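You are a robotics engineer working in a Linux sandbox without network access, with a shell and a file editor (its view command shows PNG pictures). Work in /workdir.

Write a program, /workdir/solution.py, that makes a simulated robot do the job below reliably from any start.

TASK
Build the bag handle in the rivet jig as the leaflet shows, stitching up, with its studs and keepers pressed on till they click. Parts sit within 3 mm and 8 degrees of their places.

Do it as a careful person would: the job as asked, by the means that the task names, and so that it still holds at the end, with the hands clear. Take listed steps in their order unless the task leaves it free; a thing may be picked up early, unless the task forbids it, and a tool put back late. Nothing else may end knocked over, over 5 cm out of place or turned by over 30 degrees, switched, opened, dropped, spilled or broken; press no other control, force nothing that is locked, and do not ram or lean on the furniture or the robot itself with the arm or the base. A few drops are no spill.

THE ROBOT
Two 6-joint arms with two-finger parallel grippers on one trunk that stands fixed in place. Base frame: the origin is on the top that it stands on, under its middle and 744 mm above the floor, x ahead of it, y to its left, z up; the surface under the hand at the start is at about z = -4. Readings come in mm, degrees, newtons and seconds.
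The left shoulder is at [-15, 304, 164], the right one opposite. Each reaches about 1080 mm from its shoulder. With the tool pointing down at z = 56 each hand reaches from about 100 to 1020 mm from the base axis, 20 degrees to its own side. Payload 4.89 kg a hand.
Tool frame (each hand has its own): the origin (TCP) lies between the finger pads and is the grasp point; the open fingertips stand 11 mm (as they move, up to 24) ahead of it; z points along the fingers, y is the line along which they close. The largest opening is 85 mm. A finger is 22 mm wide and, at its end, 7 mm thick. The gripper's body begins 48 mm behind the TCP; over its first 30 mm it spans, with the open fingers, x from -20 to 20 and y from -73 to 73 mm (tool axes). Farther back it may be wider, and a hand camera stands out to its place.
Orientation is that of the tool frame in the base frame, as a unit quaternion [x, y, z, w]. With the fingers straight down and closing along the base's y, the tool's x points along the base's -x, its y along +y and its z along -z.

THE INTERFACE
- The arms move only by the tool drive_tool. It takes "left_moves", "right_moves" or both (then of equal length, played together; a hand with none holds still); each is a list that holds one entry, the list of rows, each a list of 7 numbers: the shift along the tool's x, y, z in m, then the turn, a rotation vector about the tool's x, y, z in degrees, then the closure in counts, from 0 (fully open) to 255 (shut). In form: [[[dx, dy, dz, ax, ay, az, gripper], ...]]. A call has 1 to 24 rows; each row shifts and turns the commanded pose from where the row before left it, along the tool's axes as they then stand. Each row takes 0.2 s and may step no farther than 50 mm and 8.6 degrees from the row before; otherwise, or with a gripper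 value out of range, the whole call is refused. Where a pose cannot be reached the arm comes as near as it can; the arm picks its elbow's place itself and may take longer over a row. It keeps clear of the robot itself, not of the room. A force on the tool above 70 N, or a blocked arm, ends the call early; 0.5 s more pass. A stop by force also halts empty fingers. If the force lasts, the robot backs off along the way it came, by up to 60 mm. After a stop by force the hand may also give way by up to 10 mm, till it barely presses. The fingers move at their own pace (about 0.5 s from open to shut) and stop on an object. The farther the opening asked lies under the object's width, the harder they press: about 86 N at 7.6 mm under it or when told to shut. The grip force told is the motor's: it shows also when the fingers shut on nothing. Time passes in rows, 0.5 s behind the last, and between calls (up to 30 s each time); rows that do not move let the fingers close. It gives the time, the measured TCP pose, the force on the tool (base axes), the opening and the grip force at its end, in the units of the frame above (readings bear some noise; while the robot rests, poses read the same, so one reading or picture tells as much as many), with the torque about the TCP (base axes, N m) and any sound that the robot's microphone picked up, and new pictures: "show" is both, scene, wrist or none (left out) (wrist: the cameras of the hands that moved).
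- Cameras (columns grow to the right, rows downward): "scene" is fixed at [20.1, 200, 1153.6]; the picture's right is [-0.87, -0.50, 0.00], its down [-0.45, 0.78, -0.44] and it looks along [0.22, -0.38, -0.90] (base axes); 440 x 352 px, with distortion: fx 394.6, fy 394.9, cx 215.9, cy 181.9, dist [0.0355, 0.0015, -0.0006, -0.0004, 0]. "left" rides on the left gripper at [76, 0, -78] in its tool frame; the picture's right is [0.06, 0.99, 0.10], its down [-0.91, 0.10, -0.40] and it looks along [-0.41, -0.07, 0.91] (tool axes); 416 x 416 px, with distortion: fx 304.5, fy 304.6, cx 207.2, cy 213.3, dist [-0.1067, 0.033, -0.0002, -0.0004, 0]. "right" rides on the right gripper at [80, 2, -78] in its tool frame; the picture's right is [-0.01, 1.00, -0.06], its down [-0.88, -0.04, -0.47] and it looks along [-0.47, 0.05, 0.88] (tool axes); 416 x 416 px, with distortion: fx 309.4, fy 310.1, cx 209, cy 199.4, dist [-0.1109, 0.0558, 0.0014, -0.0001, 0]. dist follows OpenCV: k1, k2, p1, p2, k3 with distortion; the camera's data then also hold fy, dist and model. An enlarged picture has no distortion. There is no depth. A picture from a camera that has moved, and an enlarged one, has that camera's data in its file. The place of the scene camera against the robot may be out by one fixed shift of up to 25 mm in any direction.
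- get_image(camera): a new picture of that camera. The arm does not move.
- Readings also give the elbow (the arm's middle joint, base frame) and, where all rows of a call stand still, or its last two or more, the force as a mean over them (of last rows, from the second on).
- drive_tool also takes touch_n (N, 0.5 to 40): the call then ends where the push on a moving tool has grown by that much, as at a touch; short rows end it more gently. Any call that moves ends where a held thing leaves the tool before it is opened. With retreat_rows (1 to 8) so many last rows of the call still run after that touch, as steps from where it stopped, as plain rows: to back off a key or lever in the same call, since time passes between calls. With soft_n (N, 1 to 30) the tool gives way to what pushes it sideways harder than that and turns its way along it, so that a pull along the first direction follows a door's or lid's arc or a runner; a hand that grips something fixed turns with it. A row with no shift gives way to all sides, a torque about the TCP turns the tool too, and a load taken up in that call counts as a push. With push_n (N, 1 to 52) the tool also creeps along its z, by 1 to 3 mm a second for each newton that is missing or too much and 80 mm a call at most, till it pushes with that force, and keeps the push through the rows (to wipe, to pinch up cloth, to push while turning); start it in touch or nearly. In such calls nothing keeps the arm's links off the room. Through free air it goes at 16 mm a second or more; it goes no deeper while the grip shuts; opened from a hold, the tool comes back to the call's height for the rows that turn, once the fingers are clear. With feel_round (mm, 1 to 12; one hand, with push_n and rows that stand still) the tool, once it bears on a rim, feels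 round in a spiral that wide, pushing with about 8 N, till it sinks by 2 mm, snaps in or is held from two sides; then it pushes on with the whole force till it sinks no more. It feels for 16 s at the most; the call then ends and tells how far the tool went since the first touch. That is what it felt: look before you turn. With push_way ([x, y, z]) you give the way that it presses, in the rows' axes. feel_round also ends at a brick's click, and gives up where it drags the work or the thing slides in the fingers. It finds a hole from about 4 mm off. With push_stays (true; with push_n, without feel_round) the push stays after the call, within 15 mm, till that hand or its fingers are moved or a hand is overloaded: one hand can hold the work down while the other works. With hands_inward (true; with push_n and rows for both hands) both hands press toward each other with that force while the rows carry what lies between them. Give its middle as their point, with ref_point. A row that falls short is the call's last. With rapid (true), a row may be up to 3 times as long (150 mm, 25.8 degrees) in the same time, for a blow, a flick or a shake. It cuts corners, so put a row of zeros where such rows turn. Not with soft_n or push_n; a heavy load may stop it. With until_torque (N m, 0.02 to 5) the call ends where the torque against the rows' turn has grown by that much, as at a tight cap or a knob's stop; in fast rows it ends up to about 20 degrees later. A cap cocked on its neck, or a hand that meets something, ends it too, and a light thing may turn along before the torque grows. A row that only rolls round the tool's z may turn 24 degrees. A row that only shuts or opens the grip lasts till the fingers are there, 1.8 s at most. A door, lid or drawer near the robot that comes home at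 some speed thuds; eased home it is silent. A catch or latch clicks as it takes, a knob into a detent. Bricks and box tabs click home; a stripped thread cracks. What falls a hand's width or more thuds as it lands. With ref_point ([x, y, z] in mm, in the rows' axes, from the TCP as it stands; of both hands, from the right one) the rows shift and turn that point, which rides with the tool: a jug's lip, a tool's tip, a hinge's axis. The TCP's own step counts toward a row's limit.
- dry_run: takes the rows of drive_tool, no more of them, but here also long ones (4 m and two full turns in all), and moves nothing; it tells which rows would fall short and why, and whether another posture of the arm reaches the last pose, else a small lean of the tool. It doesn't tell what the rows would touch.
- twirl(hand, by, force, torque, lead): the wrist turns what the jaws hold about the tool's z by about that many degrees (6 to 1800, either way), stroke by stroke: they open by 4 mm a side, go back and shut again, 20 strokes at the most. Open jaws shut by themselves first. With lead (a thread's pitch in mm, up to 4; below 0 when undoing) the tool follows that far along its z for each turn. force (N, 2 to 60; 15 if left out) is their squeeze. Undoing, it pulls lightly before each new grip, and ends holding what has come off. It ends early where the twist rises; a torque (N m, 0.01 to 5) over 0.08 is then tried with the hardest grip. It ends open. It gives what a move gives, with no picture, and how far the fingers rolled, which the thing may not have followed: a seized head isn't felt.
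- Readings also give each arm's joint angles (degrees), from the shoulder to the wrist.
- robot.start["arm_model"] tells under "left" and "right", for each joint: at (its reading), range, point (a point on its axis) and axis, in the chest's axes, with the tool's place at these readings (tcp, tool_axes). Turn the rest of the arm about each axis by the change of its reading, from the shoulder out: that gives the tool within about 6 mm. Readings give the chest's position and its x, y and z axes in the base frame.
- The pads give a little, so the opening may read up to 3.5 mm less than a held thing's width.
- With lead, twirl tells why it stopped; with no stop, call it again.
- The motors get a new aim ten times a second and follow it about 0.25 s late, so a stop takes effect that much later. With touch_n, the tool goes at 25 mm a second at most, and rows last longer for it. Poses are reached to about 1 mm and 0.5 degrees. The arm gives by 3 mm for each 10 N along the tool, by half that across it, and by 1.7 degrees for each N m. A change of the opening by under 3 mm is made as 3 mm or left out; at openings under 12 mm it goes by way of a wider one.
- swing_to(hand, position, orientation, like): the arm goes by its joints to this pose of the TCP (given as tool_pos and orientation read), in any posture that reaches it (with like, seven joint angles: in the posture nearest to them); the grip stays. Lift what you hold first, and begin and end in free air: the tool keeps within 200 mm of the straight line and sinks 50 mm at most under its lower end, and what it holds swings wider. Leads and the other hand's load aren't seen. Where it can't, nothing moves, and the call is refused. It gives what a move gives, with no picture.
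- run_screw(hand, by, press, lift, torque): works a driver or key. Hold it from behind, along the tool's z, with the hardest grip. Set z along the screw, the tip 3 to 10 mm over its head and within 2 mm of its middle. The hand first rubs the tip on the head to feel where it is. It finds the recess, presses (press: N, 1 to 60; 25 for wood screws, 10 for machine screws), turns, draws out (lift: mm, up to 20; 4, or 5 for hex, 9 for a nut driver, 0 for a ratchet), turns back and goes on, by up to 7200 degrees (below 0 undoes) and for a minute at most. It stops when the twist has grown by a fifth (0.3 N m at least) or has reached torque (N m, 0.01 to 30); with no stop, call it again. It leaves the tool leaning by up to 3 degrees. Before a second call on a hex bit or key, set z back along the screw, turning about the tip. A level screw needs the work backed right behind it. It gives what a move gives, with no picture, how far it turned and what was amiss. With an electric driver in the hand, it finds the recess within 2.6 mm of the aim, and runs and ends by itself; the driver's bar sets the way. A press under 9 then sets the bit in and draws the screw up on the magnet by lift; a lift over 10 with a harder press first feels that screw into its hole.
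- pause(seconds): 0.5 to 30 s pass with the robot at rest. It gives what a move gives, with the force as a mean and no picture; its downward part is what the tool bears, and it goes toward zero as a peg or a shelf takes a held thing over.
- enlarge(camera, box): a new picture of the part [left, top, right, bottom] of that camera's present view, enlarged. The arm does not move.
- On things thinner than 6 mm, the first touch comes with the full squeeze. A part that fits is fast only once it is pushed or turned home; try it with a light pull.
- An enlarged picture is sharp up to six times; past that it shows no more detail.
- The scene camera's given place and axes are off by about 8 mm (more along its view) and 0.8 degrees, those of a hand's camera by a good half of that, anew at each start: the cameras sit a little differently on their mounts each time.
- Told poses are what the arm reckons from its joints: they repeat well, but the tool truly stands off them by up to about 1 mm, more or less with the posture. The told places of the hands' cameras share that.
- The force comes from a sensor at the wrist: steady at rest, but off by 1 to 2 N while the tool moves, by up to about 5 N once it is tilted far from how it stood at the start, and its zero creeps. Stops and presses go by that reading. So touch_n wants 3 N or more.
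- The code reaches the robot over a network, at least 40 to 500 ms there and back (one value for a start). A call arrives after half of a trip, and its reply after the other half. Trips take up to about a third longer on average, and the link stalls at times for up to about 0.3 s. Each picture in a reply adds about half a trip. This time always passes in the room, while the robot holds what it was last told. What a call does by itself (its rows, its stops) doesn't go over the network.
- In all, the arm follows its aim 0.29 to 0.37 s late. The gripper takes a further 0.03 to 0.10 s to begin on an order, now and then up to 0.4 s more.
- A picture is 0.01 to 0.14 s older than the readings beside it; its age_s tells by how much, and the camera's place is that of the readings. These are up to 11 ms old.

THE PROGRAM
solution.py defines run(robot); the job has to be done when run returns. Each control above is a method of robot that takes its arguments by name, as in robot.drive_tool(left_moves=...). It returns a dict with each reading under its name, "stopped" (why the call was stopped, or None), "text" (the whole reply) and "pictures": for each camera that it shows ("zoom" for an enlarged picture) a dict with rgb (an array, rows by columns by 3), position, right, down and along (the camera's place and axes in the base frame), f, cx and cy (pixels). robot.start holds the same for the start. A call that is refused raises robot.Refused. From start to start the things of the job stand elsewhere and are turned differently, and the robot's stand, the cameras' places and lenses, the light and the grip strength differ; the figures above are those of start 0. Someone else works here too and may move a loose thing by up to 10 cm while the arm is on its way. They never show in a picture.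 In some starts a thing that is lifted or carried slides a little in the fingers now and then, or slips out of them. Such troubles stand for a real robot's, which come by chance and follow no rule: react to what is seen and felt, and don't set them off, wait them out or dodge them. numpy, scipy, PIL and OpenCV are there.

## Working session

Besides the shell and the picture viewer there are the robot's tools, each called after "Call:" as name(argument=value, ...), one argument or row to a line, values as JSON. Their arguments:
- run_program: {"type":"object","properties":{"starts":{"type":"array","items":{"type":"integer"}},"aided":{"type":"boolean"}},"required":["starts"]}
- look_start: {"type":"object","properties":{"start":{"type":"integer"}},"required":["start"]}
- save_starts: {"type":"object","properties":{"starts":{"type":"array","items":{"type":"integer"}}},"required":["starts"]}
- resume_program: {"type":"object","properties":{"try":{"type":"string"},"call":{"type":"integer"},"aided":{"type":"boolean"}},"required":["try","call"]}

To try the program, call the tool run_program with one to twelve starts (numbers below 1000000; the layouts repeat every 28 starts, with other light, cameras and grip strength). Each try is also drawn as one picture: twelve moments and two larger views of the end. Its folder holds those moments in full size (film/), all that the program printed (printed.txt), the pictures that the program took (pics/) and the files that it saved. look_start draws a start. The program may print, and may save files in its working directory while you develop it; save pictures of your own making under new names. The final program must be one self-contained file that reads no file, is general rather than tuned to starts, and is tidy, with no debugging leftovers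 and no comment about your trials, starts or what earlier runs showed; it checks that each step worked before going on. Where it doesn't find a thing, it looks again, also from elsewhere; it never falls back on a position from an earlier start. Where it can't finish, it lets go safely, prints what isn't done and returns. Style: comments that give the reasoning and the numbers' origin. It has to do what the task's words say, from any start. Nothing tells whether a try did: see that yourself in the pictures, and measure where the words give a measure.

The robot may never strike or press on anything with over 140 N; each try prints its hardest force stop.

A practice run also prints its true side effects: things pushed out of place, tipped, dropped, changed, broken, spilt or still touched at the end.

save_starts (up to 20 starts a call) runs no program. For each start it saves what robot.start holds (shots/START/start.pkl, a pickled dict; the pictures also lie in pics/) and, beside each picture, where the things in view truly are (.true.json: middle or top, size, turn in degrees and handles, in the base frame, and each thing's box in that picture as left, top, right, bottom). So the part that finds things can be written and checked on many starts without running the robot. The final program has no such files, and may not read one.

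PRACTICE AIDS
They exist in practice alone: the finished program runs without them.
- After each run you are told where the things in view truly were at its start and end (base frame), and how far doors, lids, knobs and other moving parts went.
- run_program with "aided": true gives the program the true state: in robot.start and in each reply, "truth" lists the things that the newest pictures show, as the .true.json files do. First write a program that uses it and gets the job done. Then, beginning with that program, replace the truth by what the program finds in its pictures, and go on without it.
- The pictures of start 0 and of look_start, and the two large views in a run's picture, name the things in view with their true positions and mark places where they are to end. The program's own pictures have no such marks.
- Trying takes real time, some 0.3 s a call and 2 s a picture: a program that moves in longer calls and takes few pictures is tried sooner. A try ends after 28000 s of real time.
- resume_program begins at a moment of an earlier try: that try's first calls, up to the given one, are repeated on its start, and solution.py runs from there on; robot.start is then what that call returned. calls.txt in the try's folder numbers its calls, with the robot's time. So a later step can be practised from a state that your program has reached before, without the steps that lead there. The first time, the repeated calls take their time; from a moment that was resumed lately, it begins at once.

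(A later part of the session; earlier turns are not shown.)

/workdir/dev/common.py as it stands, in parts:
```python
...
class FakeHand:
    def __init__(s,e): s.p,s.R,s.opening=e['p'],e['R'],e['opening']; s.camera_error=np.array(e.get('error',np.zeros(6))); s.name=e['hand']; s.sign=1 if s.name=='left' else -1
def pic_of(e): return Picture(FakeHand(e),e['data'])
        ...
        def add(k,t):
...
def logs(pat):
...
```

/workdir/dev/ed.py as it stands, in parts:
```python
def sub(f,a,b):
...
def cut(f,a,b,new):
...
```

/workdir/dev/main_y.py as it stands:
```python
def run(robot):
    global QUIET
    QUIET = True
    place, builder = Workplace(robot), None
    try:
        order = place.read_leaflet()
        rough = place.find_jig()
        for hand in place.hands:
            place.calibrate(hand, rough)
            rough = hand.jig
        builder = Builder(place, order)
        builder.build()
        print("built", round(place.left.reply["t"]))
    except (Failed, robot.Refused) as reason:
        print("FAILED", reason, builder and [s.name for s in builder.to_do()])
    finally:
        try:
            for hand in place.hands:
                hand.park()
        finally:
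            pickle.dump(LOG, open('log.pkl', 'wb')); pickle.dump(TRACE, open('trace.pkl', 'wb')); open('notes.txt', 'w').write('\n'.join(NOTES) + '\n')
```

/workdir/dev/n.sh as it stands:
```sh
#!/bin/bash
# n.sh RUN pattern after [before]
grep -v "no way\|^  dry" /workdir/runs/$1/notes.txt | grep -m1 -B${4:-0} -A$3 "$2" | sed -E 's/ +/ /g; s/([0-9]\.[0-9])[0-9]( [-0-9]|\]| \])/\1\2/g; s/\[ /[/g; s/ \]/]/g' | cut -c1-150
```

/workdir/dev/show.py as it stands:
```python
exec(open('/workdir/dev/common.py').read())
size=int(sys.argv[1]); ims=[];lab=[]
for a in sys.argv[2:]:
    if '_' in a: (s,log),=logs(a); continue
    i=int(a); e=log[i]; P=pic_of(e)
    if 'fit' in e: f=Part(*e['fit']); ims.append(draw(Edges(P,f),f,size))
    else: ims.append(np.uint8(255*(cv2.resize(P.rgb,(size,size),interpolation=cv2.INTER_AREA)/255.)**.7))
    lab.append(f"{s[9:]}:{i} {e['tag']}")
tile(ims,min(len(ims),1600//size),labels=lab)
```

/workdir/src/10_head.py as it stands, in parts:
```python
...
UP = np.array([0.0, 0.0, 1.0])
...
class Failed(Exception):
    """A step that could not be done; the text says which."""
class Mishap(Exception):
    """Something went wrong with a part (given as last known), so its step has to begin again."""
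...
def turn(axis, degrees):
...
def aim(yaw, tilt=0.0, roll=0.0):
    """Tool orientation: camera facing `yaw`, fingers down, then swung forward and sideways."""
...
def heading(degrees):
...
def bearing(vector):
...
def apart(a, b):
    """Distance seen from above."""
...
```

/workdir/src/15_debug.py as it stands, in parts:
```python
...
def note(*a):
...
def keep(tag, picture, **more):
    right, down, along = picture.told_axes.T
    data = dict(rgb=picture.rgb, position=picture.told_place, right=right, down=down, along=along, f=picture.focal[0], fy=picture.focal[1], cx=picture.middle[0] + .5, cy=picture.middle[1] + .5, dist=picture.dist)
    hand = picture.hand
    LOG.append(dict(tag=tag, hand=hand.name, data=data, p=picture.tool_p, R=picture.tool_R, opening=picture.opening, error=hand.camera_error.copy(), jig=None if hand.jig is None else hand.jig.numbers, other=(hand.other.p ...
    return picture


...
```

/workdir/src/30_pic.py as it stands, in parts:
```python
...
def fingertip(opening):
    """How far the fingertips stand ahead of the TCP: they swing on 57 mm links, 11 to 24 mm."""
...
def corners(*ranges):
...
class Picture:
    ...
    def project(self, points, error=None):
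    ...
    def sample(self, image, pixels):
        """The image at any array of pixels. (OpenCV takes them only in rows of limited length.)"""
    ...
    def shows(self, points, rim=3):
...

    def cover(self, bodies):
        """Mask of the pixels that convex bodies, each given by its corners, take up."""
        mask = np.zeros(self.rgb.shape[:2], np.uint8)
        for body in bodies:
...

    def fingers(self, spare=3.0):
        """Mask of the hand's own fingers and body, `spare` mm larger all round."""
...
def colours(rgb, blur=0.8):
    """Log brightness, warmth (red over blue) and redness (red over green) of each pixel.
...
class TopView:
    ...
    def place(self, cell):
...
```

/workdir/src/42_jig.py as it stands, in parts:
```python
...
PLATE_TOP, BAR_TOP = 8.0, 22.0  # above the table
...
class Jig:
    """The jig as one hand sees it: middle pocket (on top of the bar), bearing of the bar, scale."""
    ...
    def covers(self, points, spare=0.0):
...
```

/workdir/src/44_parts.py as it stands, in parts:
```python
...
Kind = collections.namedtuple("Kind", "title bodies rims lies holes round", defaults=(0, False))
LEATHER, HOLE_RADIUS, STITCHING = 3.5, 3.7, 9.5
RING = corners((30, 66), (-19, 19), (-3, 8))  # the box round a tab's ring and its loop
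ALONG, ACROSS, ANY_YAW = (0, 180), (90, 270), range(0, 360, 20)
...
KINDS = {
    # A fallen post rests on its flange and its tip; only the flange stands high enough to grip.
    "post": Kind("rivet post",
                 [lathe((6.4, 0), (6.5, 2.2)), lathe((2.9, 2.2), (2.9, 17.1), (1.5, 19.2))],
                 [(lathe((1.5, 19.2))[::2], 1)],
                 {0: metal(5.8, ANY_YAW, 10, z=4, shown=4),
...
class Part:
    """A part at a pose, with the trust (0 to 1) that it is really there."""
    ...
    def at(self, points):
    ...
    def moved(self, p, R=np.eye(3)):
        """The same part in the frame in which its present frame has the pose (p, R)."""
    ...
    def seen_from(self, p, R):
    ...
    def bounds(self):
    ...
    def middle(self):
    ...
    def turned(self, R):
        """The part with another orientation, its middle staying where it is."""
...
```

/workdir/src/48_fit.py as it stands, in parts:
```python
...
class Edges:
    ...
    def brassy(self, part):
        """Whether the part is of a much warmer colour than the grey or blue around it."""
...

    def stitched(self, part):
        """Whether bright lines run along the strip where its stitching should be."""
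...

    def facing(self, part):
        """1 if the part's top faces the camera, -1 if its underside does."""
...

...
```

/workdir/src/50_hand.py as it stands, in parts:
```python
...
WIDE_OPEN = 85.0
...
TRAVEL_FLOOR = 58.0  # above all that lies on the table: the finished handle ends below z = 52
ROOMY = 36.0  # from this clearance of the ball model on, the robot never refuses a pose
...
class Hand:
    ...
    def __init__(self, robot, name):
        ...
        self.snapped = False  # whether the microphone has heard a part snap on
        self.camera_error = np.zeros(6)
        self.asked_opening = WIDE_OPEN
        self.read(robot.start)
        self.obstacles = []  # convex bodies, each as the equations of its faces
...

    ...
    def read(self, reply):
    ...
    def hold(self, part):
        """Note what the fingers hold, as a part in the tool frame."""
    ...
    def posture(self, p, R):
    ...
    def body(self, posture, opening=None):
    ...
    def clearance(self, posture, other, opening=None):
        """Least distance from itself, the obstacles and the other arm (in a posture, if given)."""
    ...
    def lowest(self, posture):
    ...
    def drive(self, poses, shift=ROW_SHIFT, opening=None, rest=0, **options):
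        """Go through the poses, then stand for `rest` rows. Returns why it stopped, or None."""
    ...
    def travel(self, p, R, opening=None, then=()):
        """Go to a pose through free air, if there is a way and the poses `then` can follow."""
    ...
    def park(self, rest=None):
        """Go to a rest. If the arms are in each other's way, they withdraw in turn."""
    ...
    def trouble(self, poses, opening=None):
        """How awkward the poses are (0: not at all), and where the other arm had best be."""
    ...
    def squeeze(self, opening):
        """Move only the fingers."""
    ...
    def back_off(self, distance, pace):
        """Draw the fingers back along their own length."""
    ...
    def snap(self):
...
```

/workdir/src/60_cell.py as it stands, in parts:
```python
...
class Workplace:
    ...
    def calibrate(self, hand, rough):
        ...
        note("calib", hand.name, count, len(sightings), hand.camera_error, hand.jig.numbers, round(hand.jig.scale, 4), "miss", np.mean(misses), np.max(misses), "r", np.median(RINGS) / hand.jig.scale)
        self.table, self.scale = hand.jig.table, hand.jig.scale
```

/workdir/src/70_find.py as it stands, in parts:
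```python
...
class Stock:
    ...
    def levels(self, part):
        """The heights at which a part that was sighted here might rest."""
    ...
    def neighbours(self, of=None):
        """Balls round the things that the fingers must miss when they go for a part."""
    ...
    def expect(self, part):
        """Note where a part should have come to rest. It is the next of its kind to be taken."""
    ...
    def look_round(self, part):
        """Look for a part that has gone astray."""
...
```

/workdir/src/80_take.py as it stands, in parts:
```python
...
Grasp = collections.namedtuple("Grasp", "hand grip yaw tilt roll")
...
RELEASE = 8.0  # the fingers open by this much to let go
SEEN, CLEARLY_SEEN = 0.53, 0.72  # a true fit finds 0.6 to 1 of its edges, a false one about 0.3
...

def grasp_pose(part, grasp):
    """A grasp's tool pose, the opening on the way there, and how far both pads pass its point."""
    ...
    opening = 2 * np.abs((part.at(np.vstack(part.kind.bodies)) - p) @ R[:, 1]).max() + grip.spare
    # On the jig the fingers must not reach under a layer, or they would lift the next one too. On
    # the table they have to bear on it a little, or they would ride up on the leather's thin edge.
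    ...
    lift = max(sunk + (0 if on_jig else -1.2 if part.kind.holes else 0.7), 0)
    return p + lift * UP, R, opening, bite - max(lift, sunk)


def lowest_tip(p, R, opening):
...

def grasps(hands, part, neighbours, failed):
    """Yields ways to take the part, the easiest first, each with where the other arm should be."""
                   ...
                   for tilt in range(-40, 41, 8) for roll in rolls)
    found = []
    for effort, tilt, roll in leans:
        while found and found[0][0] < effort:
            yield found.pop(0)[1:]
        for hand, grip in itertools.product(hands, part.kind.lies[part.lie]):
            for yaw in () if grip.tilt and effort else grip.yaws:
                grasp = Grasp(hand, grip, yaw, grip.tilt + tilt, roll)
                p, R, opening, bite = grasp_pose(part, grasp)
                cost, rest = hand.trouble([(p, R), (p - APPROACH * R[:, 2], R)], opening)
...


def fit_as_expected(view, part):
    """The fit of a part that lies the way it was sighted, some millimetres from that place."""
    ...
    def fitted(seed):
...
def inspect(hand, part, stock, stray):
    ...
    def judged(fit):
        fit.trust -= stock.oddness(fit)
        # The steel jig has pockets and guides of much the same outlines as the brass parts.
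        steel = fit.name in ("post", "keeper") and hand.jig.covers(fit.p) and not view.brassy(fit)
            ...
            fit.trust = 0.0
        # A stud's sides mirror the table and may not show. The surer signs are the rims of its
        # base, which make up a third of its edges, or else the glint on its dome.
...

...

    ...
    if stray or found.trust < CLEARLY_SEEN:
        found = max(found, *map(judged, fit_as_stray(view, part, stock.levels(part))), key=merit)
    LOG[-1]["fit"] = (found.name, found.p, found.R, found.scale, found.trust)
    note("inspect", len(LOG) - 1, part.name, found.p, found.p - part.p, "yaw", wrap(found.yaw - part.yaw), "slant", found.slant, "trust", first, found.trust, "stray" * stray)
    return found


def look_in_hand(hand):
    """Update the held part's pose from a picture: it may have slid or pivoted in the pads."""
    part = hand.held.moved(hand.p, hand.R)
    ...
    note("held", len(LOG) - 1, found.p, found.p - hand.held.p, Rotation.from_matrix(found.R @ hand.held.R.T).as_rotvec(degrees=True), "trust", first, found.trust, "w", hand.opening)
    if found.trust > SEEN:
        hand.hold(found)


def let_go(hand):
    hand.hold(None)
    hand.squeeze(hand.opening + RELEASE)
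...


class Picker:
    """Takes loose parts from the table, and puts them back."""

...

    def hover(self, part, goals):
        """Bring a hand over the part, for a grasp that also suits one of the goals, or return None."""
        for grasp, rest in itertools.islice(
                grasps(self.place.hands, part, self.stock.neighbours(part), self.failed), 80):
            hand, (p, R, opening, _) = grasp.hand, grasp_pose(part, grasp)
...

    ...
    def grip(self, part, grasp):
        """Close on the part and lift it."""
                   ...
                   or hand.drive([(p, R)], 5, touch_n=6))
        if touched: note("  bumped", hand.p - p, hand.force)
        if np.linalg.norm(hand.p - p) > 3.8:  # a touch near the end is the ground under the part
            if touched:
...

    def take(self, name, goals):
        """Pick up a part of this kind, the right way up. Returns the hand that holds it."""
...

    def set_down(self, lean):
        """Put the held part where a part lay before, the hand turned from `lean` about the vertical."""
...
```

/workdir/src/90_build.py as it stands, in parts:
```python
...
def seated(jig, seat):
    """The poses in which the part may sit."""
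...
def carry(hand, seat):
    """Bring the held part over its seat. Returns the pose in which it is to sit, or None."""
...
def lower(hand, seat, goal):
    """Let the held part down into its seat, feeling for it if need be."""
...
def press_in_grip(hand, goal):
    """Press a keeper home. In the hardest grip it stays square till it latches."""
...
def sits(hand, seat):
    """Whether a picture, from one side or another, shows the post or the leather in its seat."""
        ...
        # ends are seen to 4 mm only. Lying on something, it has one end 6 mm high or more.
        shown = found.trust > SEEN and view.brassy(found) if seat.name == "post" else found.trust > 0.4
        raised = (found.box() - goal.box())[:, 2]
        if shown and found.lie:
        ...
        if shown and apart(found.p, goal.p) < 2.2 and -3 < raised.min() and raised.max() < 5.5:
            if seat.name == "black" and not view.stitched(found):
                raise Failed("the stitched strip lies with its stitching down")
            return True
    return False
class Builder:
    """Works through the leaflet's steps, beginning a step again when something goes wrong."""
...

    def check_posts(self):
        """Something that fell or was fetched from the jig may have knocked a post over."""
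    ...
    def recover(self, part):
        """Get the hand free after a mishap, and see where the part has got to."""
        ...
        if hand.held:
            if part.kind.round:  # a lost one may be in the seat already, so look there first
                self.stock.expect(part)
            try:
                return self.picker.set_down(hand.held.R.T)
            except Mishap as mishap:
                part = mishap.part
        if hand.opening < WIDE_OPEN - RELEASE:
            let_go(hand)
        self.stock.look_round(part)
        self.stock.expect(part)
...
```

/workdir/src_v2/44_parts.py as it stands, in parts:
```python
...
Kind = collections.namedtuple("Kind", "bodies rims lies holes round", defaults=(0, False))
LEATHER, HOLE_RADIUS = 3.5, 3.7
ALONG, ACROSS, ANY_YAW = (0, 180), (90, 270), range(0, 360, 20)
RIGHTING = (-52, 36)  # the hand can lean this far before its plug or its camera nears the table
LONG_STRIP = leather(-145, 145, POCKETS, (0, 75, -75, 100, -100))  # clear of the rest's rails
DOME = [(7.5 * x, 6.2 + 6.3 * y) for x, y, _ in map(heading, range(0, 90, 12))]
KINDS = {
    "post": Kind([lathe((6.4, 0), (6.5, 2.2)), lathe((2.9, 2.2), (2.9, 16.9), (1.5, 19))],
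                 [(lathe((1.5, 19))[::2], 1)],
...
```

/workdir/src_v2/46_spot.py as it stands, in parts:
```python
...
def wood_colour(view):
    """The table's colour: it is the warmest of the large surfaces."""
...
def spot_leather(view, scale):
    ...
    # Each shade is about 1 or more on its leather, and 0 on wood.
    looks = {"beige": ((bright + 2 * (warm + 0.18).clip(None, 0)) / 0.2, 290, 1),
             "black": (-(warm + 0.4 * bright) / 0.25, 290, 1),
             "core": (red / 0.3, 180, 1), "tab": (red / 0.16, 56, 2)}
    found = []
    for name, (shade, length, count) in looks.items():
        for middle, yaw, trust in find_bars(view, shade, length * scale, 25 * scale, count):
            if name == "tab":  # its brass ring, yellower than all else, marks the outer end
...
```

```bash
cd /workdir && dev/n.sh 036_start10 "DROP beige" 60 0 | grep -v "^view\|^carry\|^check" | cut -c1-110 | head -36
```

```text
DROP beige 16 19 [319.5 155.2 112.6]
MISHAP the beige strip slipped out of the fingers [319.5 155.3 112.6] 481.9
hover beige 1.0 [319.3 154.7 12.] left 75 25 0 (180, 0, 0) t 505.5
inspect 60 beige [298.1 112.0 41.7] [-21.2 -42.6 29.7] yaw 6.81 slant 9.99 trust 0.0 0.55 stray
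hover beige 0.55 [298.1 112.0 41.7] left 0 25 0 (180, 0, 0) t 510.1
inspect 61 beige [280.0 112.0 13.5] [-18.1 0.0 -28.2] yaw 3.89 slant 0.8 trust 0.3 0.68 stray
hover beige 0.68 [280.0 112.0 13.5] left 0 25 0 (180, 0, 0) t 514.6
inspect 62 beige [279.4 115.4 10.2] [-0.5 3.42 -3.2] yaw -0.14 slant 0.8 trust 0.6 0.68 stray
 grip [-0.0 0.09 -0.3] w -1.0 20.1 [-0.7 0.6 0.8] [-0.1 0.02 23.3]
 >> 526.9 stopped in row 4 (left hand): the held thing left the tool
MISHAP the beige strip slipped out of the fingers [279.9 115.4 96.6] 526.9
hover beige 1.0 [279.7 115.1 32.3] left 0 25 0 (0, 0, 0) t 546.5
inspect 65 beige [279.8 109.6 11.1] [0.1 -5.5 -21.1] yaw 0.04 slant 3.88 trust 0.4 0.7 stray
hover beige 0.7 [279.8 109.6 11.1] left 0 25 0 (0, 0, 0) t 550.8
inspect 66 beige [279.2 110.2 10.1] [-0.6 0.64 -1.0] yaw 0.05 slant 3.96 trust -0.3 0.7 stray
 grip [0.5 -0.2 0.29] w -0.7 18.4 [3.6 0.7 1.2] [-0.1 0.47 24.2]
 >> 563.2 stopped in row 4 (left hand): the held thing left the tool
MISHAP the beige strip slipped out of the fingers [281.6 110.6 97.6] 563.2
hover beige 1.0 [280.0 110.6 32.3] right 0 25 0 (0, 0, 0) t 592.6
inspect 69 beige [279.5 110.0 10.1] [-0.4 -0.5 -22.2] yaw -0.02 slant 0.71 trust 0.4 0.71 stray
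hover beige 0.71 [279.5 110.0 10.1] right 0 25 0 (0, 0, 0) t 596.8
inspect 70 beige [279.6 109.9 9.62] [0.1 -0.1 -0.5] yaw -0.04 slant 0.71 trust 0.7 0.71 stray
 grip [0.1 0.28 0.0] w -1.0 20.3 [2.4 -0.2 1.] [0.1 0.13 22.8]
 >> 609.3 stopped in row 4 (right hand): the held thing left the tool
MISHAP the beige strip slipped out of the fingers [280. 109.2 96.3] 609.3
hover beige 1.0 [279.7 109.1 32.3] left 0 25 0 (0, 0, 0) t 632.5
inspect 73 beige [279.5 109.6 11.1] [-0.1 0.51 -21.1] yaw 0.04 slant 4.38 trust 0.4 0.7 stray
hover beige 0.7 [279.5 109.6 11.1] left 0 25 0 (0, 0, 0) t 636.6
inspect 74 beige [279.4 109.7 10.4] [-0.1 0.02 -0.6] yaw -0.02 slant 4.07 trust -0.3 0.7 stray
 grip [0.2 -0.2 0.41] w -0.7 16.7 [1.7 -3.5 0.2] [-0.3 0.1 24.2]
 >> 648.9 stopped in row 4 (left hand): the held thing left the tool
MISHAP the beige strip slipped out of the fingers [281.7 109.6 93.2] 648.9
hover beige 1.0 [280.1 109.8 32.3] right 0 25 0 (0, 0, 0) t 671.1
inspect 77 beige [279.8 109.9 9.88] [-0.3 0.0 -22.4] yaw -0.15 slant 0.57 trust 0.5 0.71 stray
hover beige 0.71 [279.8 109.9 9.88] right 0 25 0 (0, 0, 0) t 675.3
inspect 78 beige [279.7 109.9 9.92] [-0.0 -0.0 0.04] yaw -0.0 slant 0.57 trust 0.7 0.71 stray
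```

```bash
cd /workdir && python3 dev/show.py 310 036_start10 58 60 61 62 66; dev/n.sh 036_start9 "check 109" 200 0 | grep "^DROP\|^MISHAP\|^check\|^PLACE\|^set\|^ grip" | cut -c1-90 | tail -36
```

```text
MISHAP the ring tab slipped out of the fingers [293.4 83.6 76.6] 958.0
 grip [-0.1 0.57 0.4] w 0.0 18.1 [0.4 -0.9 -0.4] [-1.1 -0.2 27.0]
DROP tab 1 4 [295. 91.3 98.9]
MISHAP the ring tab slipped out of the fingers [295. 91.3 98.9] 988.3
 grip [-0.1 -0.1 0.15] w -2.7 0.0 [0.8 -0.1 0.2] [-8.8 -0.0 21.5]
MISHAP the ring tab was not gripped as planned [294.5 99.5 48.8] 1012.6
MISHAP the ring tab could not be got between the fingers [241.5 100.3 25.9] 1045.6
 grip [-0.8 0.2 0.3] w -2.4 0.7 [-0.5 -0.6 1.5] [-3.3 7.89 22.4]
MISHAP the ring tab was not gripped as planned [232.2 116.3 18.2] 1070.7
 grip [0.5 -0.0 0.71] w 0.6 21.7 [0.4 -1.8 2.5] [3.6 -8.0 18.4]
set down tab [108.3 -122.9 8.46] 0.2 6 1119.5
 grip [-0.6 -0.4 0.06] w 0.0 18.3 [0. 0. 0.2] [7.7 -0.3 21.4]
DROP tab 13 22 [228.9 42.7 80.6]
MISHAP the ring tab slipped out of the fingers [228.9 42.7 80.7] 1145.6
 grip [0.2 -0.4 0.75] w 0.0 24.1 [-0.5 -0.9 2.6] [-8.6 0.3 24.5]
PLACE tab [0.2 -0.8 0.2] [0.1 0.5 1.8]
check 164 tab [-1.6 -0.4 0.41] turn 0.4 0.24 trust 0.85
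 grip [-0.4 0.19 0.0] w 0.0 23.9 [0.3 -0.3 -0.2] [-0.3 -0.2 21.3]
DROP black 13 13 [281.4 36.3 71.3]
MISHAP the stitched strip slipped out of the fingers [281.5 36.4 71.3] 1208.5
 grip [-0.1 -0.9 0.75] w 0.0 17.8 [0.6 0.1 0.3] [-81.1 0.85 24.1]
DROP black 2 2 [263.7 -43.1 73.4]
MISHAP the stitched strip slipped out of the fingers [263.7 -43.2 73.4] 1238.6
 grip [0.5 0.51 2.0] w -3.1 0.1 [0.4 -0.8 4.2] [-79.5 0.6 24.8]
MISHAP the stitched strip was not gripped as planned [264.7 -41.8 48.5] 1275.0
 grip [-0.2 0.81 0.3] w -2.7 0.1 [0.3 0.5 0.4] [79.6 0.56 23.2]
MISHAP the stitched strip was not gripped as planned [265.1 -40.8 49.8] 1311.7
 grip [-0.4 0.2 0.57] w -2.7 0.0 [0.1 0.7 -0.1] [-107.1 0.75 24.1]
MISHAP the stitched strip was not gripped as planned [304.8 140.4 50.] 1332.3
 grip [0.0 0.18 -0.1] w 0.0 17.5 [0. 0.1 -0.2] [107.3 0.77 22.7]
PLACE black [0.0 0.33 -0.0] [0.7 0.1 0.]
check 188 black [0.4 0.45 0.2] turn 1.4 1.43 trust 0.84
check 189 black [1.2 2.48 -3.3] turn 1.3 1.19 trust 0.73
check 190 black [0.5 0.67 0.0] turn 0.1 0.16 trust 0.79
 grip [0.1 -0.0 -0.2] w -0.1 17.7 [0.8 0.2 0.] [-0.1 -0.0 24.4]
PLACE stud [0.1 0.02 5.7] [0.2 -0.1 0.5]
```

View /workdir/out/a.png

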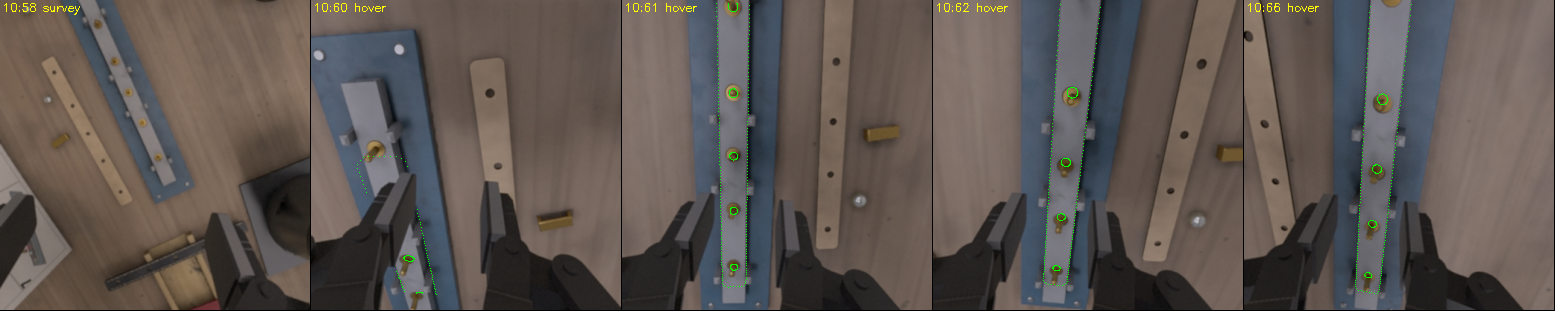

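```bash
cd /workdir && dev/n.sh 036_start13 "DROP core" 100 0 | grep "^DROP\|^hover\|^inspect\|bumped" | cut -c1-100 | awk 'NR<8 || /-3[0-9][0-9]\.|-2[0-9][0-9]\./' | head -20; dev/n.sh 036_start13 "DROP black" 24 0 | grep -v "^view\|^check" | cut -c1-100;  echo; dev/n.sh 036_start16 "does not go" 10 26 | grep -v "^view\|^check\|>>" | cut -c1-100
```

```text
DROP core 23 26 [293.8 43.2 77.6]
hover core 1.0 [293.5 42.7 15.8] left 0 25 0 (180, 0, 0) t 711.9
inspect 85 core [271.5 2.22 45.2] [-22.0 -40.4 29.4] yaw -3.62 slant 7.86 trust 0.2 0.41 stray
hover core 0.96 [300.8 45.2 14.9] left 0 25 0 (180, 0, 0) t 715.2
inspect 86 core [304.7 40.6 -2.7] [3.9 -4.6 -17.6] yaw 3.2 slant 0.52 trust 0.4 0.85 stray
hover core 0.85 [304.7 40.6 -2.7] left 75 25 0 (180, 0, 0) t 718.9
inspect 87 core [304.5 40.8 -2.7] [-0.1 0.16 -0.] yaw -0.05 slant 0.52 trust 0.9 0.9 stray
DROP black 13 22 [346.8 141.2 86.9]
MISHAP the stitched strip slipped out of the fingers [347. 141.4 86.5] 465.9
hover black 1.0 [346.9 141.3 15.8] left 0 25 0 (180, 0, 0) t 482.8
inspect 57 black [358.8 130.1 -6.1] [11.9 -11.1 -21.9] yaw -2.31 slant 3.72 trust 0.1 0.68 stray
hover black 0.68 [358.8 130.1 -6.1] right -75 25 0 (0, 8, 0) t 494.9
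inspect 58 black [361.3 132.9 2.77] [2.4 2.76 8.9] yaw 0.32 slant 2.3 trust -0.5 0.56 stray
 grip [-0.4 -0.1 -0.5] w -2.8 0.0 [-0.2 0.4 0.4] [-69.9 -0.3 32.8]
MISHAP the stitched strip was not gripped as planned [326.8 68.2 26.8] 502.8
hover black 1.0 [361.3 133.0 2.77] right 0 25 0 (0, 0, 0) t 526.3
inspect 61 black [359.9 135.3 0.59] [-1.3 2.36 -2.1] yaw -0.71 slant 0.0 trust 0.5 0.55 stray
 grip [0.2 -0.1 0.06] w -0.6 19.0 [-0.7 -0.1 0.1] [-0.0 0.31 21.8]
held 62 [0.5 -0.4 22.1] [0.5 -0.4 0.38] [0. -2. -0.9] trust 0.5 0.56 w 22.9
DROP black 5 27 [403.7 -354.9 284.4]
 >> 573.0 heard: thud
MISHAP the stitched strip slipped out of the fingers [403.6 -354.8 284.5] 573.0

inspect 69 beige [545.6 301.0 0.72] [53.3 12.6 -16.8] yaw -7.77 slant 1.34 trust 0.2 0.59 stray
hover beige 0.59 [545.6 301.0 0.72] left 0 25 0 (180, 0, 0) t 520.1
inspect 70 beige [546.1 301.0 -0.5] [0.5 -0.0 -1.3] yaw -0.08 slant 1.34 trust 0.6 0.65 stray
 grip [0.4 -0.3 0.98] w -0.1 28.6 [-1.1 0.3 2.9] [0.3 0.26 24.]
held 71 [0.5 0.01 24.2] [0.1 -0.0 0.2] [0.0 0.1 0.4] trust 0.7 0.79 w 25.9
carry beige 0 yaw -179.72 cost 6.2 6.24
held 77 [1.1 0.09 24.2] [0.6 0.08 0.0] [0.0 0.34 -0.0] trust 0.7 0.75 w 25.9
PLACE beige [0.3 -0.1 16.5] [-0.3 0. 0.7]
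 felt [-1.4 -0.9 15.2] [1.3 -0.2 5.4]
held 78 [0.7 0.1 23.7] [-0.3 0.01 -0.5] [0.0 0.46 0.0] trust 0.7 0.76 w 25.9
PLACE beige [0.5 -0.5 15.9] [-0.1 -0.1 0.6]
 felt [2.7 0.09 15.2] [-0.5 3.4 8.7]
held 79 [0.6 -0.1 22.8] [-0.1 -0.2 -0.8] [0.0 0.66 0.0] trust 0.7 0.75 w 25.9
PLACE beige [-0.2 -0.3 16.1] [-0.2 -0.1 0.3]
 felt [0.0 0.3 15.6] [0.5 -1.2 8.2]
MISHAP the beige strip does not go into its seat [291. -81.4 78.9] 634.4
set down beige [262.5 230.7 16.6] 0.1 2 644.7
hover beige 1.0 [262.5 230.7 16.6] left 0 25 0 (180, 0, 0) t 649.0
inspect 80 beige [262.4 230.9 22.4] [-0.1 0.22 5.8] yaw 0.43 slant 6.6 trust 0.4 0.75 stray
 grip [-0.0 -0.3 0.19] w -0.1 28.5 [-0.3 -0.1 -0.2] [-0.1 0.31 21.6]
held 81 [0.2 -0.0 21.8] [0.4 -0. 0.2] [-0. 0.6 0.13] trust 0.7 0.77 w 25.9
```

```bash
cd /workdir && python3 dev/show.py 390 036_start13 55 57 58 61 036_start16 69 70 77 80
```

```text
(no output)
```

View /workdir/out/a.png

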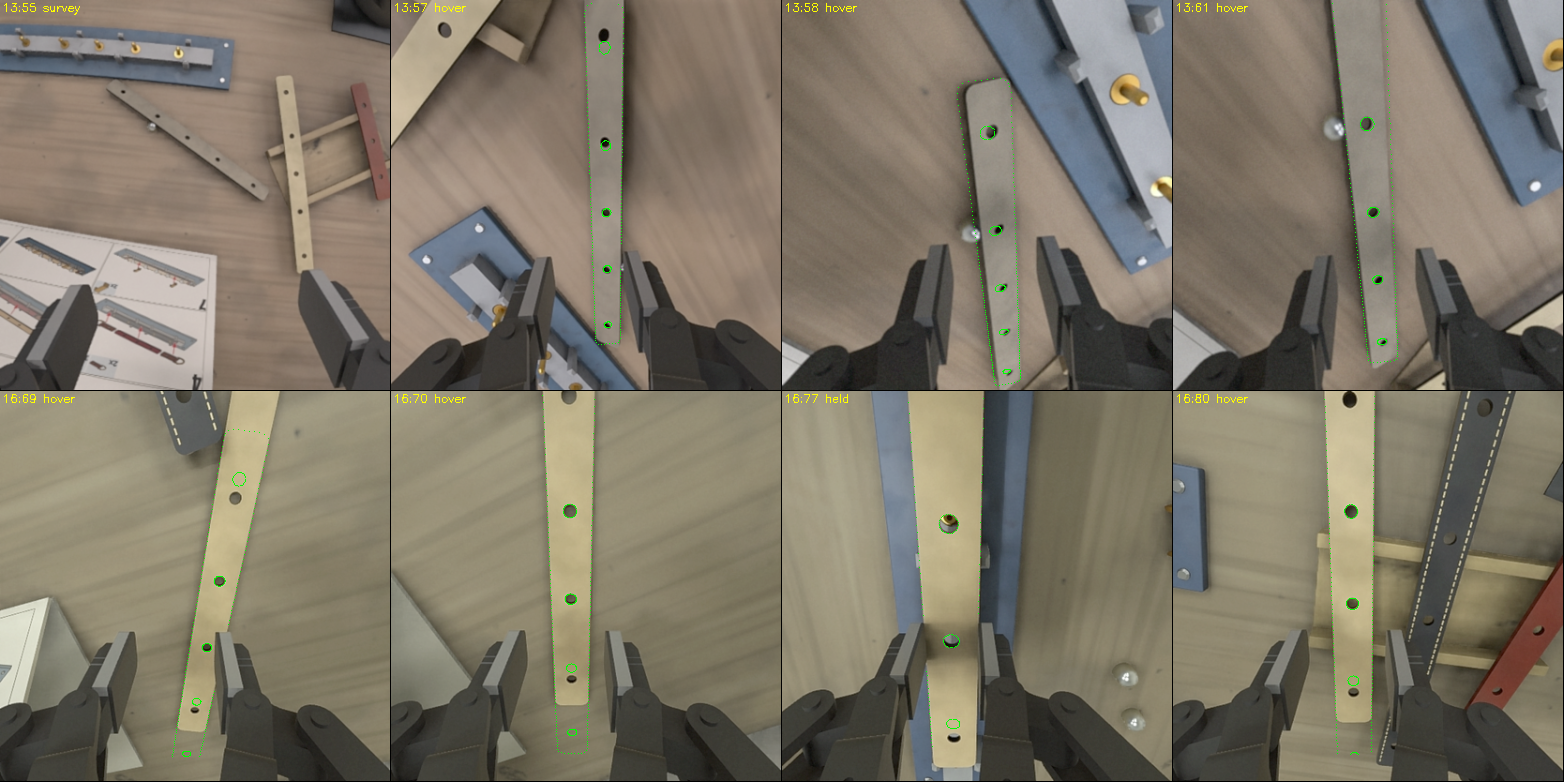

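```bash
cd /workdir && cat > dev/col1.py <<'E'
exec(open('/workdir/dev/common.py').read())
D=collections.defaultdict(list)
def col(P,pts):
    px=P.project(pts); ok=P.shows(pts)&(P.sample(np.float32(P.fingers()),px)==0)
    return np.median(P.sample(colours(P.rgb),px)[ok],0) if ok.sum()>5 else None
for pat in ('03*','029*','026*'):
  for s,log in logs(pat):
    ref={}
    for h in ('left','right'):
        last=[e for e in log if e['hand']==h and e['tag']!='calib' and e['jig'] is not None]
        if not last: continue
        last=last[-1]; jig=Jig(last['jig']); cs=[]
        for e in log:
            if e['hand']==h and e['tag']=='calib':
                c=col(pic_of(dict(e,error=last['error'])),jig.at(corners(range(-160,161,2),(-9,9),[0])))
                if c is not None: cs.append(c)
        if not cs: continue
        ref[h]=np.median(cs,0); D['abs bar'].append((ref[h],s,h))
        for c in cs: D['bar'].append((c-ref[h],s,h))
    if len(ref)<2: continue
    for i,e in enumerate(log):
        if 'fit' in e and KINDS[e['fit'][0]].holes and e['fit'][4]>0.7 and not e.get('stray') and e['tag'] in('hover','check'):
            f=Part(*e['fit']); lo,hi=f.bounds(); c=col(pic_of(e),f.at(corners(np.linspace(lo[0]+5,hi[0]-9,40),(-6,6),[3.5])))
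            if c is not None: D[f.name+' '+e['tag']].append((c-ref[e['hand']],s,i))
        if (s,i) in [('036_start13',57),('036_start13',58),('036_start13',61),('036_start10',61),('036_start10',66)]:
            f=Part(*e['fit']); print(s,i,col(pic_of(e),f.at(corners(range(-130,130,5),(-6,6),[3.5])))-ref[e['hand']])
for k in sorted(D):
    A=np.array([d[0] for d in D[k]]); print(k.ljust(12),len(A),*np.percentile(A,(0,5,50,95,100),axis=0).T)
pickle.dump(dict(D),open('/tmp/col.pkl','wb'))
E
python3 dev/col1.py
```

```text
036_start10 61 [-0.01 -0.    0.  ]
036_start10 66 [-0.1  0.   0. ]
036_start13 57 [-0.16  0.25  0.09]
036_start13 58 [-0.08  0.24  0.09]
036_start13 61 [-0.16  0.25  0.09]
abs bar      64 [4.48 4.64 4.88 5.03 5.2 ] [-0.21 -0.17 -0.    0.08  0.14] [-0.15 -0.08 -0.03  0.07  0.07]
bar          573 [-0.32 -0.17  0.    0.16  0.32] [-0.01 -0.01  0.    0.01  0.01] [-0.01 -0.    0.    0.    0.01]
beige check  28 [-0.17 -0.13  0.07  0.29  0.36] [0.34 0.35 0.41 0.49 0.53] [0.12 0.12 0.14 0.18 0.19]
beige hover  32 [-0.42 -0.24  0.05  0.28  0.35] [0.35 0.36 0.43 0.49 0.54] [0.12 0.12 0.15 0.19 0.19]
black check  28 [-1.26 -1.18 -1.02 -0.82 -0.82] [-0.07 -0.05 -0.03 -0.    0.  ] [-0.03 -0.02 -0.    0.01  0.01]
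black hover  29 [-1.46 -1.32 -1.1  -0.83 -0.67] [-0.03 -0.03 -0.01  0.01  0.01] [-0.01 -0.01  0.    0.01  0.01]
core check   27 [-1.02 -0.97 -0.81 -0.65 -0.59] [0.59 0.67 0.87 1.09 1.23] [0.58 0.61 0.79 1.01 1.03]
core hover   30 [-1.16 -1.1  -0.83 -0.59 -0.59] [0.64 0.7  0.9  1.11 1.26] [0.67 0.69 0.8  0.99 1.04]
tab check    46 [-1.22 -1.14 -0.94 -0.69 -0.58] [0.47 0.55 0.77 0.99 1.03] [0.31 0.34 0.44 0.56 0.61]
tab hover    57 [-1.32 -1.24 -1.04 -0.79 -0.58] [0.53 0.62 0.85 1.01 1.02] [0.34 0.38 0.45 0.57 0.61]
```

```bash
cd /workdir && cat > /tmp/e7.py <<'E'
exec(open('/workdir/dev/ed.py').read())
sub('30_pic.py','''    def cover(self, bodies):''','''    def colour(self, points):
        """The median colour of those points that are in view; black if there are none."""
        pixels = self.project(points)
        seen = self.shows(points) & (self.sample(np.float32(self.fingers()), pixels) == 0)
        return np.median(self.sample(colours(self.rgb), pixels[seen]), 0) if seen.any() else np.zeros(3)

    def cover(self, bodies):''')
sub('50_hand.py','''        self.camera_error = np.zeros(6)
''','''        self.camera_error = np.zeros(6)
        self.grey = None  # the colour in which its camera shows the jig's steel bar
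''')
sub('60_cell.py','''        self.table, self.scale = hand.jig.table, hand.jig.scale
''','''        bar = hand.jig.at(corners(range(-160, 160), (-9, 9), [0]))
        hand.grey = np.median([picture.colour(bar) for picture, _, _ in sightings], 0)
        self.table, self.scale = hand.jig.table, hand.jig.scale
''')
sub('15_debug.py','error=hand.camera_error.copy(),','error=hand.camera_error.copy(), grey=hand.grey,')
cut('48_fit.py','''    def stitched(self, part):''','''    def facing(''','''    def dyed(self, part, dye):
        """Whether the face of a piece of leather has one of the DYES."""
        low, high = part.bounds()
        face = part.at(corners(np.linspace(low[0] + 5, high[0] - 9, 40), (-6, 6), [LEATHER]))
        usual, leeway = DYES[dye]
        return (np.abs(self.picture.colour(face) - self.picture.hand.grey - usual) < leeway).all()

''')
sub('44_parts.py','''LEATHER, HOLE_RADIUS, STITCHING = 3.5, 3.7, 9.5
''','''LEATHER, HOLE_RADIUS = 3.5, 3.7
# Brightness, warmth and redness of the leather against the jig's grey steel, and how far they may
# be off. The stitched strip is black on its stitched face only; its other face is bare flesh.
DYES = {"beige": ((0, 0.46, 0.15), (0.65, 0.17, 0.09)), "black": ((-1.15, 0, 0), (0.65, 0.14, 0.09)),
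        "core": ((-0.85, 0.95, 0.85), (0.65, 0.5, 0.38)), "tab": ((-1, 0.8, 0.47), (0.65, 0.42, 0.22)),
        "flesh": ((-0.15, 0.25, 0.09), (0.6, 0.09, 0.06))}
''')
cut('80_take.py','''        # The steel jig has pockets and guides''','''        # A stud's sides mirror''','''        # The steel jig's bar, pockets and guides have much the same outlines as the parts.
        if fit.kind.holes:
            coloured = view.dyed(fit, fit.name) or fit.name == "black" and view.dyed(fit, "flesh")
        else:
            coloured = fit.name == "stud" or not hand.jig.covers(fit.p) or view.brassy(fit)
        if not (coloured and (fit.kind.holes > 1 or view.picture.shows(fit.middle(), 15))):
            fit.trust = 0.0
''')
sub('80_take.py','''stock.levels(part))), key=merit)
''','''stock.levels(part))), key=merit)
    if part.kind.holes > 1:  # a strip also fits fairly well one hole farther on
        found = max(found, *(judged(fit_as_expected(view, found.moved(shift * found.R[:, 0])))
                             for shift in (-80, 80)), key=merit)
''')
sub('80_take.py','''    """Update the held part's pose from a picture: it may have slid or pivoted in the pads."""''',
'''    """Update the pose of the held part, which may have slid in the pads. Returns the picture."""''')
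sub('80_take.py','''    if found.trust > SEEN:
        hand.hold(found)
''','''    if found.trust > SEEN:
        hand.hold(found)
    return view
''')
# ground-aware depth
sub('80_take.py','def grasp_pose(part, grasp):','def grasp_pose(part, grasp, stock):')
cut('80_take.py','''    # On the jig the fingers must not reach under a layer''','''    return p + lift * UP''','''    # On the handle the fingers must stop at the layer below, or they would lift it too. Elsewhere
    # they have to bear on the ground a little, or they would ride up on the leather's thin edge.
    ground = stock.ground([part.at(grip.point)])[0] - stock.jig.table
    sunk = grasp.hand.jig.table + ground - min(lowest_tip(p, R, width), lowest_tip(p, R, opening))
    lift = max(sunk + (0.7 if not part.kind.holes else 0 if ground > 2 * PLATE_TOP else -1.2), 0)
''')
sub('80_take.py','''def grasps(hands, part, neighbours, failed):''','''def grasps(part, stock, failed):''')
sub('80_take.py','''    found = []
    for effort''','''    found, neighbours = [], stock.neighbours(part)
    for effort''')
sub('80_take.py','itertools.product(hands, part.kind','itertools.product(stock.place.hands, part.kind')
sub('80_take.py','''itertools.islice(
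                grasps(self.place.hands, part, self.stock.neighbours(part), self.failed), 80):''','''itertools.islice(grasps(part, self.stock, self.failed), 80):''')
sub('80_take.py','bite = grasp_pose(part, grasp)','bite = grasp_pose(part, grasp, stock)')
s=open('/workdir/src/80_take.py').read().replace('grasp_pose(part, grasp)','grasp_pose(part, grasp, self.stock)'); open('/workdir/src/80_take.py','w').write(s)
# drag
sub('80_take.py','''class Picker:''','''def drag_from_jig(hand, part, point):
    """Slide a strip away from the jig, under the shut fingertips. Returns it as it should lie."""
    across = heading(hand.jig.yaw + 90)
    shift, R = 25 * np.sign((point - hand.jig.middle) @ across) * across, aim(bearing(-hand.R[:, 0]))
    hand.back_off(15, pace=7)
    hand.drive([(point + (fingertip(0) + 12) * UP, R)], 5, 0, rest=3)
    if hand.drive([(hand.p - 18 * UP, R)], 2, touch_n=4):
        hand.drive([(hand.p + shift, R)], 3, push_n=5)
    note("DRAG", hand.p - point, hand.force)
    return part.moved(shift)


class Picker:''')
sub('80_take.py','''            if touched:
                half''','''            if part.kind.holes > 1 and hand.jig.covers(p, 35) and part.p[2] < hand.jig.middle[2] - 4:
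                part = drag_from_jig(hand, part, part.at(grasp.grip.point))
            elif touched:
                half''')
# turn over
sub('80_take.py','''    def set_down(self, lean):''','''    def turn_over(self):
        """Pass the held strip to the other hand, which takes it from its other face."""
        giver, taker, dice = self.hand, self.hand.other, self.stock.dice
        over = giver.held.turned(giver.held.R @ turn("x", 180))
        grips = [grip._replace(z=-5, spare=20) for grip in over.kind.lies[0][:3]
                 if np.linalg.norm(over.at(grip.point)) > 65]
        options = []
        for _ in range(12000):  # few poses suit both arms, so many are tried, high over the table
            p = dice.uniform((150, -300, 200), (550, 300, 600))
            R = Rotation.from_quat(dice.normal(size=4)).as_matrix()
            offer = giver.posture(p, R)
            if giver.clearance(offer, None) > ROOMY and giver.lowest(offer) > TRAVEL_FLOOR:
                offer.body = giver.body(offer)
                grasp = Grasp(taker, grips[dice.integers(len(grips))], dice.choice(ALONG), 0, 0)
                p, R, *_ = grasp_pose(over.moved(p, R), grasp, self.stock)
                wait = taker.posture(p - 70 * R[:, 2], R)
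                if taker.clearance(wait, offer) > ROOMY and taker.lowest(wait) > TRAVEL_FLOOR:
                    cost, rest = giver.trouble([(offer.p, offer.R)])
                    options.append((cost + p[2] / 20, rest, offer, grasp, wait, p))
        note("turn over", len(options))
        for cost, rest, offer, grasp, wait, p in sorted(options, key=lambda option: option[0]):
            if cost < np.inf and taker.park(rest) and giver.travel(offer.p, offer.R) \\
                    and taker.travel(wait.p, wait.R, 45, then=[(p, wait.R)]):
                part = over.moved(giver.p, giver.R)
                touched = taker.drive([grasp_pose(part, grasp, self.stock)[:2]], 5, rest=1, touch_n=8)
                keep("handover", taker.snap())
                if not touched:
                    taker.squeeze(giver.opening - 3)
                note("  handover", offer.numbers, wait.numbers, touched, taker.opening, taker.force, giver.force)
                if not touched and taker.gripping:
                    let_go(giver)
                    giver.back_off(50, pace=20)
                    taker.hold(part.seen_from(taker.p, taker.R))
                    self.hand = taker
                    return
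                taker.drive([(wait.p, wait.R)], 10, 45)

    def set_down(self, lean):''')
# building
cut('90_build.py','''        shown = found.trust > SEEN and view.brassy''','''        raised = ''','''        shown = (found.trust > SEEN and view.brassy(found) if seat.name == "post"
                 else found.trust > 0.4 and view.dyed(found, seat.name))
''')
sub('90_build.py','''            if seat.name == "black" and not view.stitched(found):
                raise Failed("the stitched strip lies with its stitching down")
''','')
cut('90_build.py','''    def check_posts(self):''','''        let_go(hand)
        if seat.name == "stud" or''','''    def check_layer(self, names):
        """Something that fell or was fetched from the jig may have upset what was built."""
        hand = self.picker.hand.other
        hand.other.park()
        for seat in self.stock.built:
            if seat.name in names and not sits(hand, seat):
                raise Mishap(self.stock.built.pop(seat), "is no longer in its seat")

    def fit(self, seat):
        goals, clicks = seated(self.stock.jig, seat), seat.name in ("stud", "keeper")
        hand, goal = self.picker.take(seat.name, goals), goals[0]
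        view = look_in_hand(hand)
        if seat.name == "black" and not view.dyed(hand.held.moved(hand.p, hand.R), "black"):
            self.picker.turn_over()
            raise Mishap(goal, "lay with its stitching down")
        if self.stock.upset and seat.name in ("beige", "black"):  # about to cover a layer for good
            self.check_layer(("core", "tab") if seat.up else ("post",))
        hand.snapped = False
        try:
            goal = carry(hand, seat) or hand.park() and carry(hand, seat)
            if not goal:
                raise Mishap(goals[0], "cannot be brought to the jig in this grip")
            lower(hand, seat, goal)
            if seat.name == "keeper" and not hand.snapped:
                press_in_grip(hand, goal)
        except Mishap as mishap:
            # A part that leaves the fingers over its seat may have dropped in, or snapped on.
            if hand.held or not (hand.snapped if clicks else apart(mishap.part.p, goal.p) < 10):
                raise
''')
sub('90_build.py','''            if part.kind.round:  # a lost one may be in the seat already, so look there first
                self.stock.expect(part)
            try:
                return self.picker.set_down(hand.held.R.T)
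            except Mishap as mishap:
                part = mishap.part
        if hand.opening < WIDE_OPEN - RELEASE:
            let_go(hand)
''','''            held = hand.held
            if part.kind.round:  # a lost one may be in the seat already, so look there first
                self.stock.expect(part)
            try:
                self.picker.set_down(held.R.T)
            except Mishap as mishap:
                self.recover(mishap.part)
            if part.name == held.name:
                return
        elif hand.opening < WIDE_OPEN - RELEASE:
            let_go(hand)
''')
sub('46_spot.py','''    looks = {"beige": ((bright + 2 * (warm + 0.18).clip(None, 0)) / 0.2, 290, 1),
             "black": (-(warm + 0.4 * bright) / 0.25, 290, 1),
             "core": (red / 0.3, 180, 1), "tab": (red / 0.16, 56, 2)}
    found = []
    for name, (shade, length, count) in looks.items():
''','''    flesh = (view.picture.hand.grey + DYES["flesh"][0] - wood_colour(view))[1:]
    fleshy = 1.2 - np.hypot(warm - flesh[0], red - flesh[1]) / np.hypot(*flesh)
    looks = [("beige", (bright + 2 * (warm + 0.18).clip(None, 0)) / 0.2, 290, 1),
             ("black", -(warm + 0.4 * bright) / 0.25, 290, 1), ("black", fleshy, 290, 1),
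             ("core", red / 0.3, 180, 1), ("tab", red / 0.16, 56, 2)]
    found = []
    for name, shade, length, count in looks:
''')
E
python3 /tmp/e7.py && sed -i "s/s.name=e\['hand'\];/s.grey=e.get('grey'); s.name=e['hand'];/" dev/common.py && cat > dev/main_t.py <<'E'
TURNED = set()
_fit = Builder.fit
def fit(self, seat):
    """Practice only: turn each strip over once before it is fitted."""
    if KINDS[seat.name].holes > 1 and seat.name not in TURNED:
        TURNED.add(seat.name)
        goals = seated(self.stock.jig, seat)
        look_in_hand(self.picker.take(seat.name, goals))
        self.picker.turn_over()
        self.recover(goals[0])
        self.stock.look_round(self.stock.sightings[-1])
    _fit(self, seat)
Builder.fit = fit


E
cat dev/main_y.py >> dev/main_t.py; sed -i 's/        builder.build()/        builder.steps = [s for s in builder.steps if KINDS[s.name].holes > 1]; builder.build()/' dev/main_t.py; dev/mk.sh dev/main_t.py
```

```text
(no output)
```

Call:
run_program(
  starts=[13,16],
)

```text
start 13: the program ran to its end; ended at 708 s after 337 calls; force stops 0; side effects: none; picture: runs/037_start13/film.png
truly, at the start (base frame, mm): stitched black top strip middle [354.0, 342.0, 16.0], turned 25.0 degrees; red core strip middle [323.0, 394.0, 16.0], turned 22.0 degrees; beige lining strip middle [387.0, 289.0, 16.0], turned -165.0 degrees; brown ring tab middle [241.0, -317.0, 16.0], turned -83.0 degrees; brown ring tab middle [303.0, -325.0, 16.0], turned -98.0 degrees; brass rivet post middle [458.0, -362.0, 6.0], turned -72.0 degrees; brass keeper middle [550.0, -408.0, 2.0], turned 115.0 degrees; brass keeper middle [376.0, -215.0, 2.0], turned 11.0 degrees; silver dome stud middle [476.0, -170.0, 3.0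], turned -115.0 degrees; silver dome stud middle [347.0, 85.0, 3.0], turned -96.0 degrees; silver dome stud middle [359.0, -375.0, 3.0], turned 38.0 degrees; silver dome stud middle [227.0, -433.0, 3.0], turned 180.0 degrees; leaflet middle [614.0, -11.0, 130.0], turned -90.0 degrees; tab rest middle [273.0, -309.0, 5.0], turned -83.0 degrees
truly, at the end (base frame, mm): stitched black top strip middle [251.0, -7.0, 19.0], turned 92.0 degrees; red core strip middle [251.0, -8.0, 22.0], turned 92.0 degrees; beige lining strip middle [251.0, -7.0, 26.0], turned 92.0 degrees; brown ring tab middle [241.0, -317.0, 16.0], turned -83.0 degrees; brown ring tab middle [303.0, -325.0, 16.0], turned -98.0 degrees; brass rivet post middle [167.0, 41.0, 6.0], turned -44.0 degrees; brass rivet post middle [458.0, -362.0, 6.0], turned -72.0 degrees; brass rivet post middle [109.0, -140.0, 6.0], turned -97.0 degrees; brass rivet post middle [116.0, -64.0, 6.0], turned -71.0 degrees; brass keeper middle [550.0, -408.0, 2.0], turned 115.0 degrees; brass keeper middle [376.0, -215.0, 2.0], turned 11.0 degrees; silver dome stud middle [476.0, -170.0, 3.0], turned -115.0 degrees; silver dome stud middle [347.0, 85.0, 3.0], turned -96.0 degrees; silver dome stud middle [359.0, -375.0, 3.0], turned 38.0 degrees; silver dome stud middle [227.0, -433.0, 3.0], turned 180.0 degrees; leather rest middle [354.0, 344.0, 6.0], turned -58.0 degrees
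Trying again: the stitched strip lay with its stitching down.
built 699

start 16: the program ran to its end; ended at 693 s after 358 calls; force stops 0; side effects: none; picture: runs/037_start16/film.png
truly, at the start (base frame, mm): beige lining strip middle [266.0, 231.0, 19.0], turned -161.0 degrees; red core strip middle [240.0, 359.0, 19.0], turned 1.0 degrees; stitched black top strip middle [257.0, 290.0, 19.0], turned 11.0 degrees; brown ring tab middle [267.0, -406.0, 18.0], turned -93.0 degrees; brown ring tab middle [326.0, -423.0, 18.0], turned -93.0 degrees; brass rivet post middle [362.0, -321.0, 9.0], turned -165.0 degrees; brass rivet post middle [387.0, -510.0, 9.0], turned 120.0 degrees; brass rivet post middle [233.0, -498.0, 9.0], turned -114.0 degrees; brass rivet post middle [156.0, -349.0, 9.0], turned 113.0 degrees; brass rivet post middle [133.0, -248.0, 9.0], turned -148.0 degrees; brass keeper middle [372.0, -264.0, 5.0], turned 15.0 degrees; brass keeper middle [422.0, -15.0, 5.0], turned 28.0 degrees; silver dome stud middle [431.0, -130.0, 6.0], turned -167.0 degrees; silver dome stud middle [424.0, -299.0, 6.0], turned -152.0 degrees; silver dome stud middle [617.0, -414.0, 6.0], turned 15.0 degrees; silver dome stud middle [456.0, -175.0, 6.0], turned 34.0 degrees
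truly, at the end (base frame, mm): 
Trying again: the stitched strip lay with its stitching down.
built 688
```

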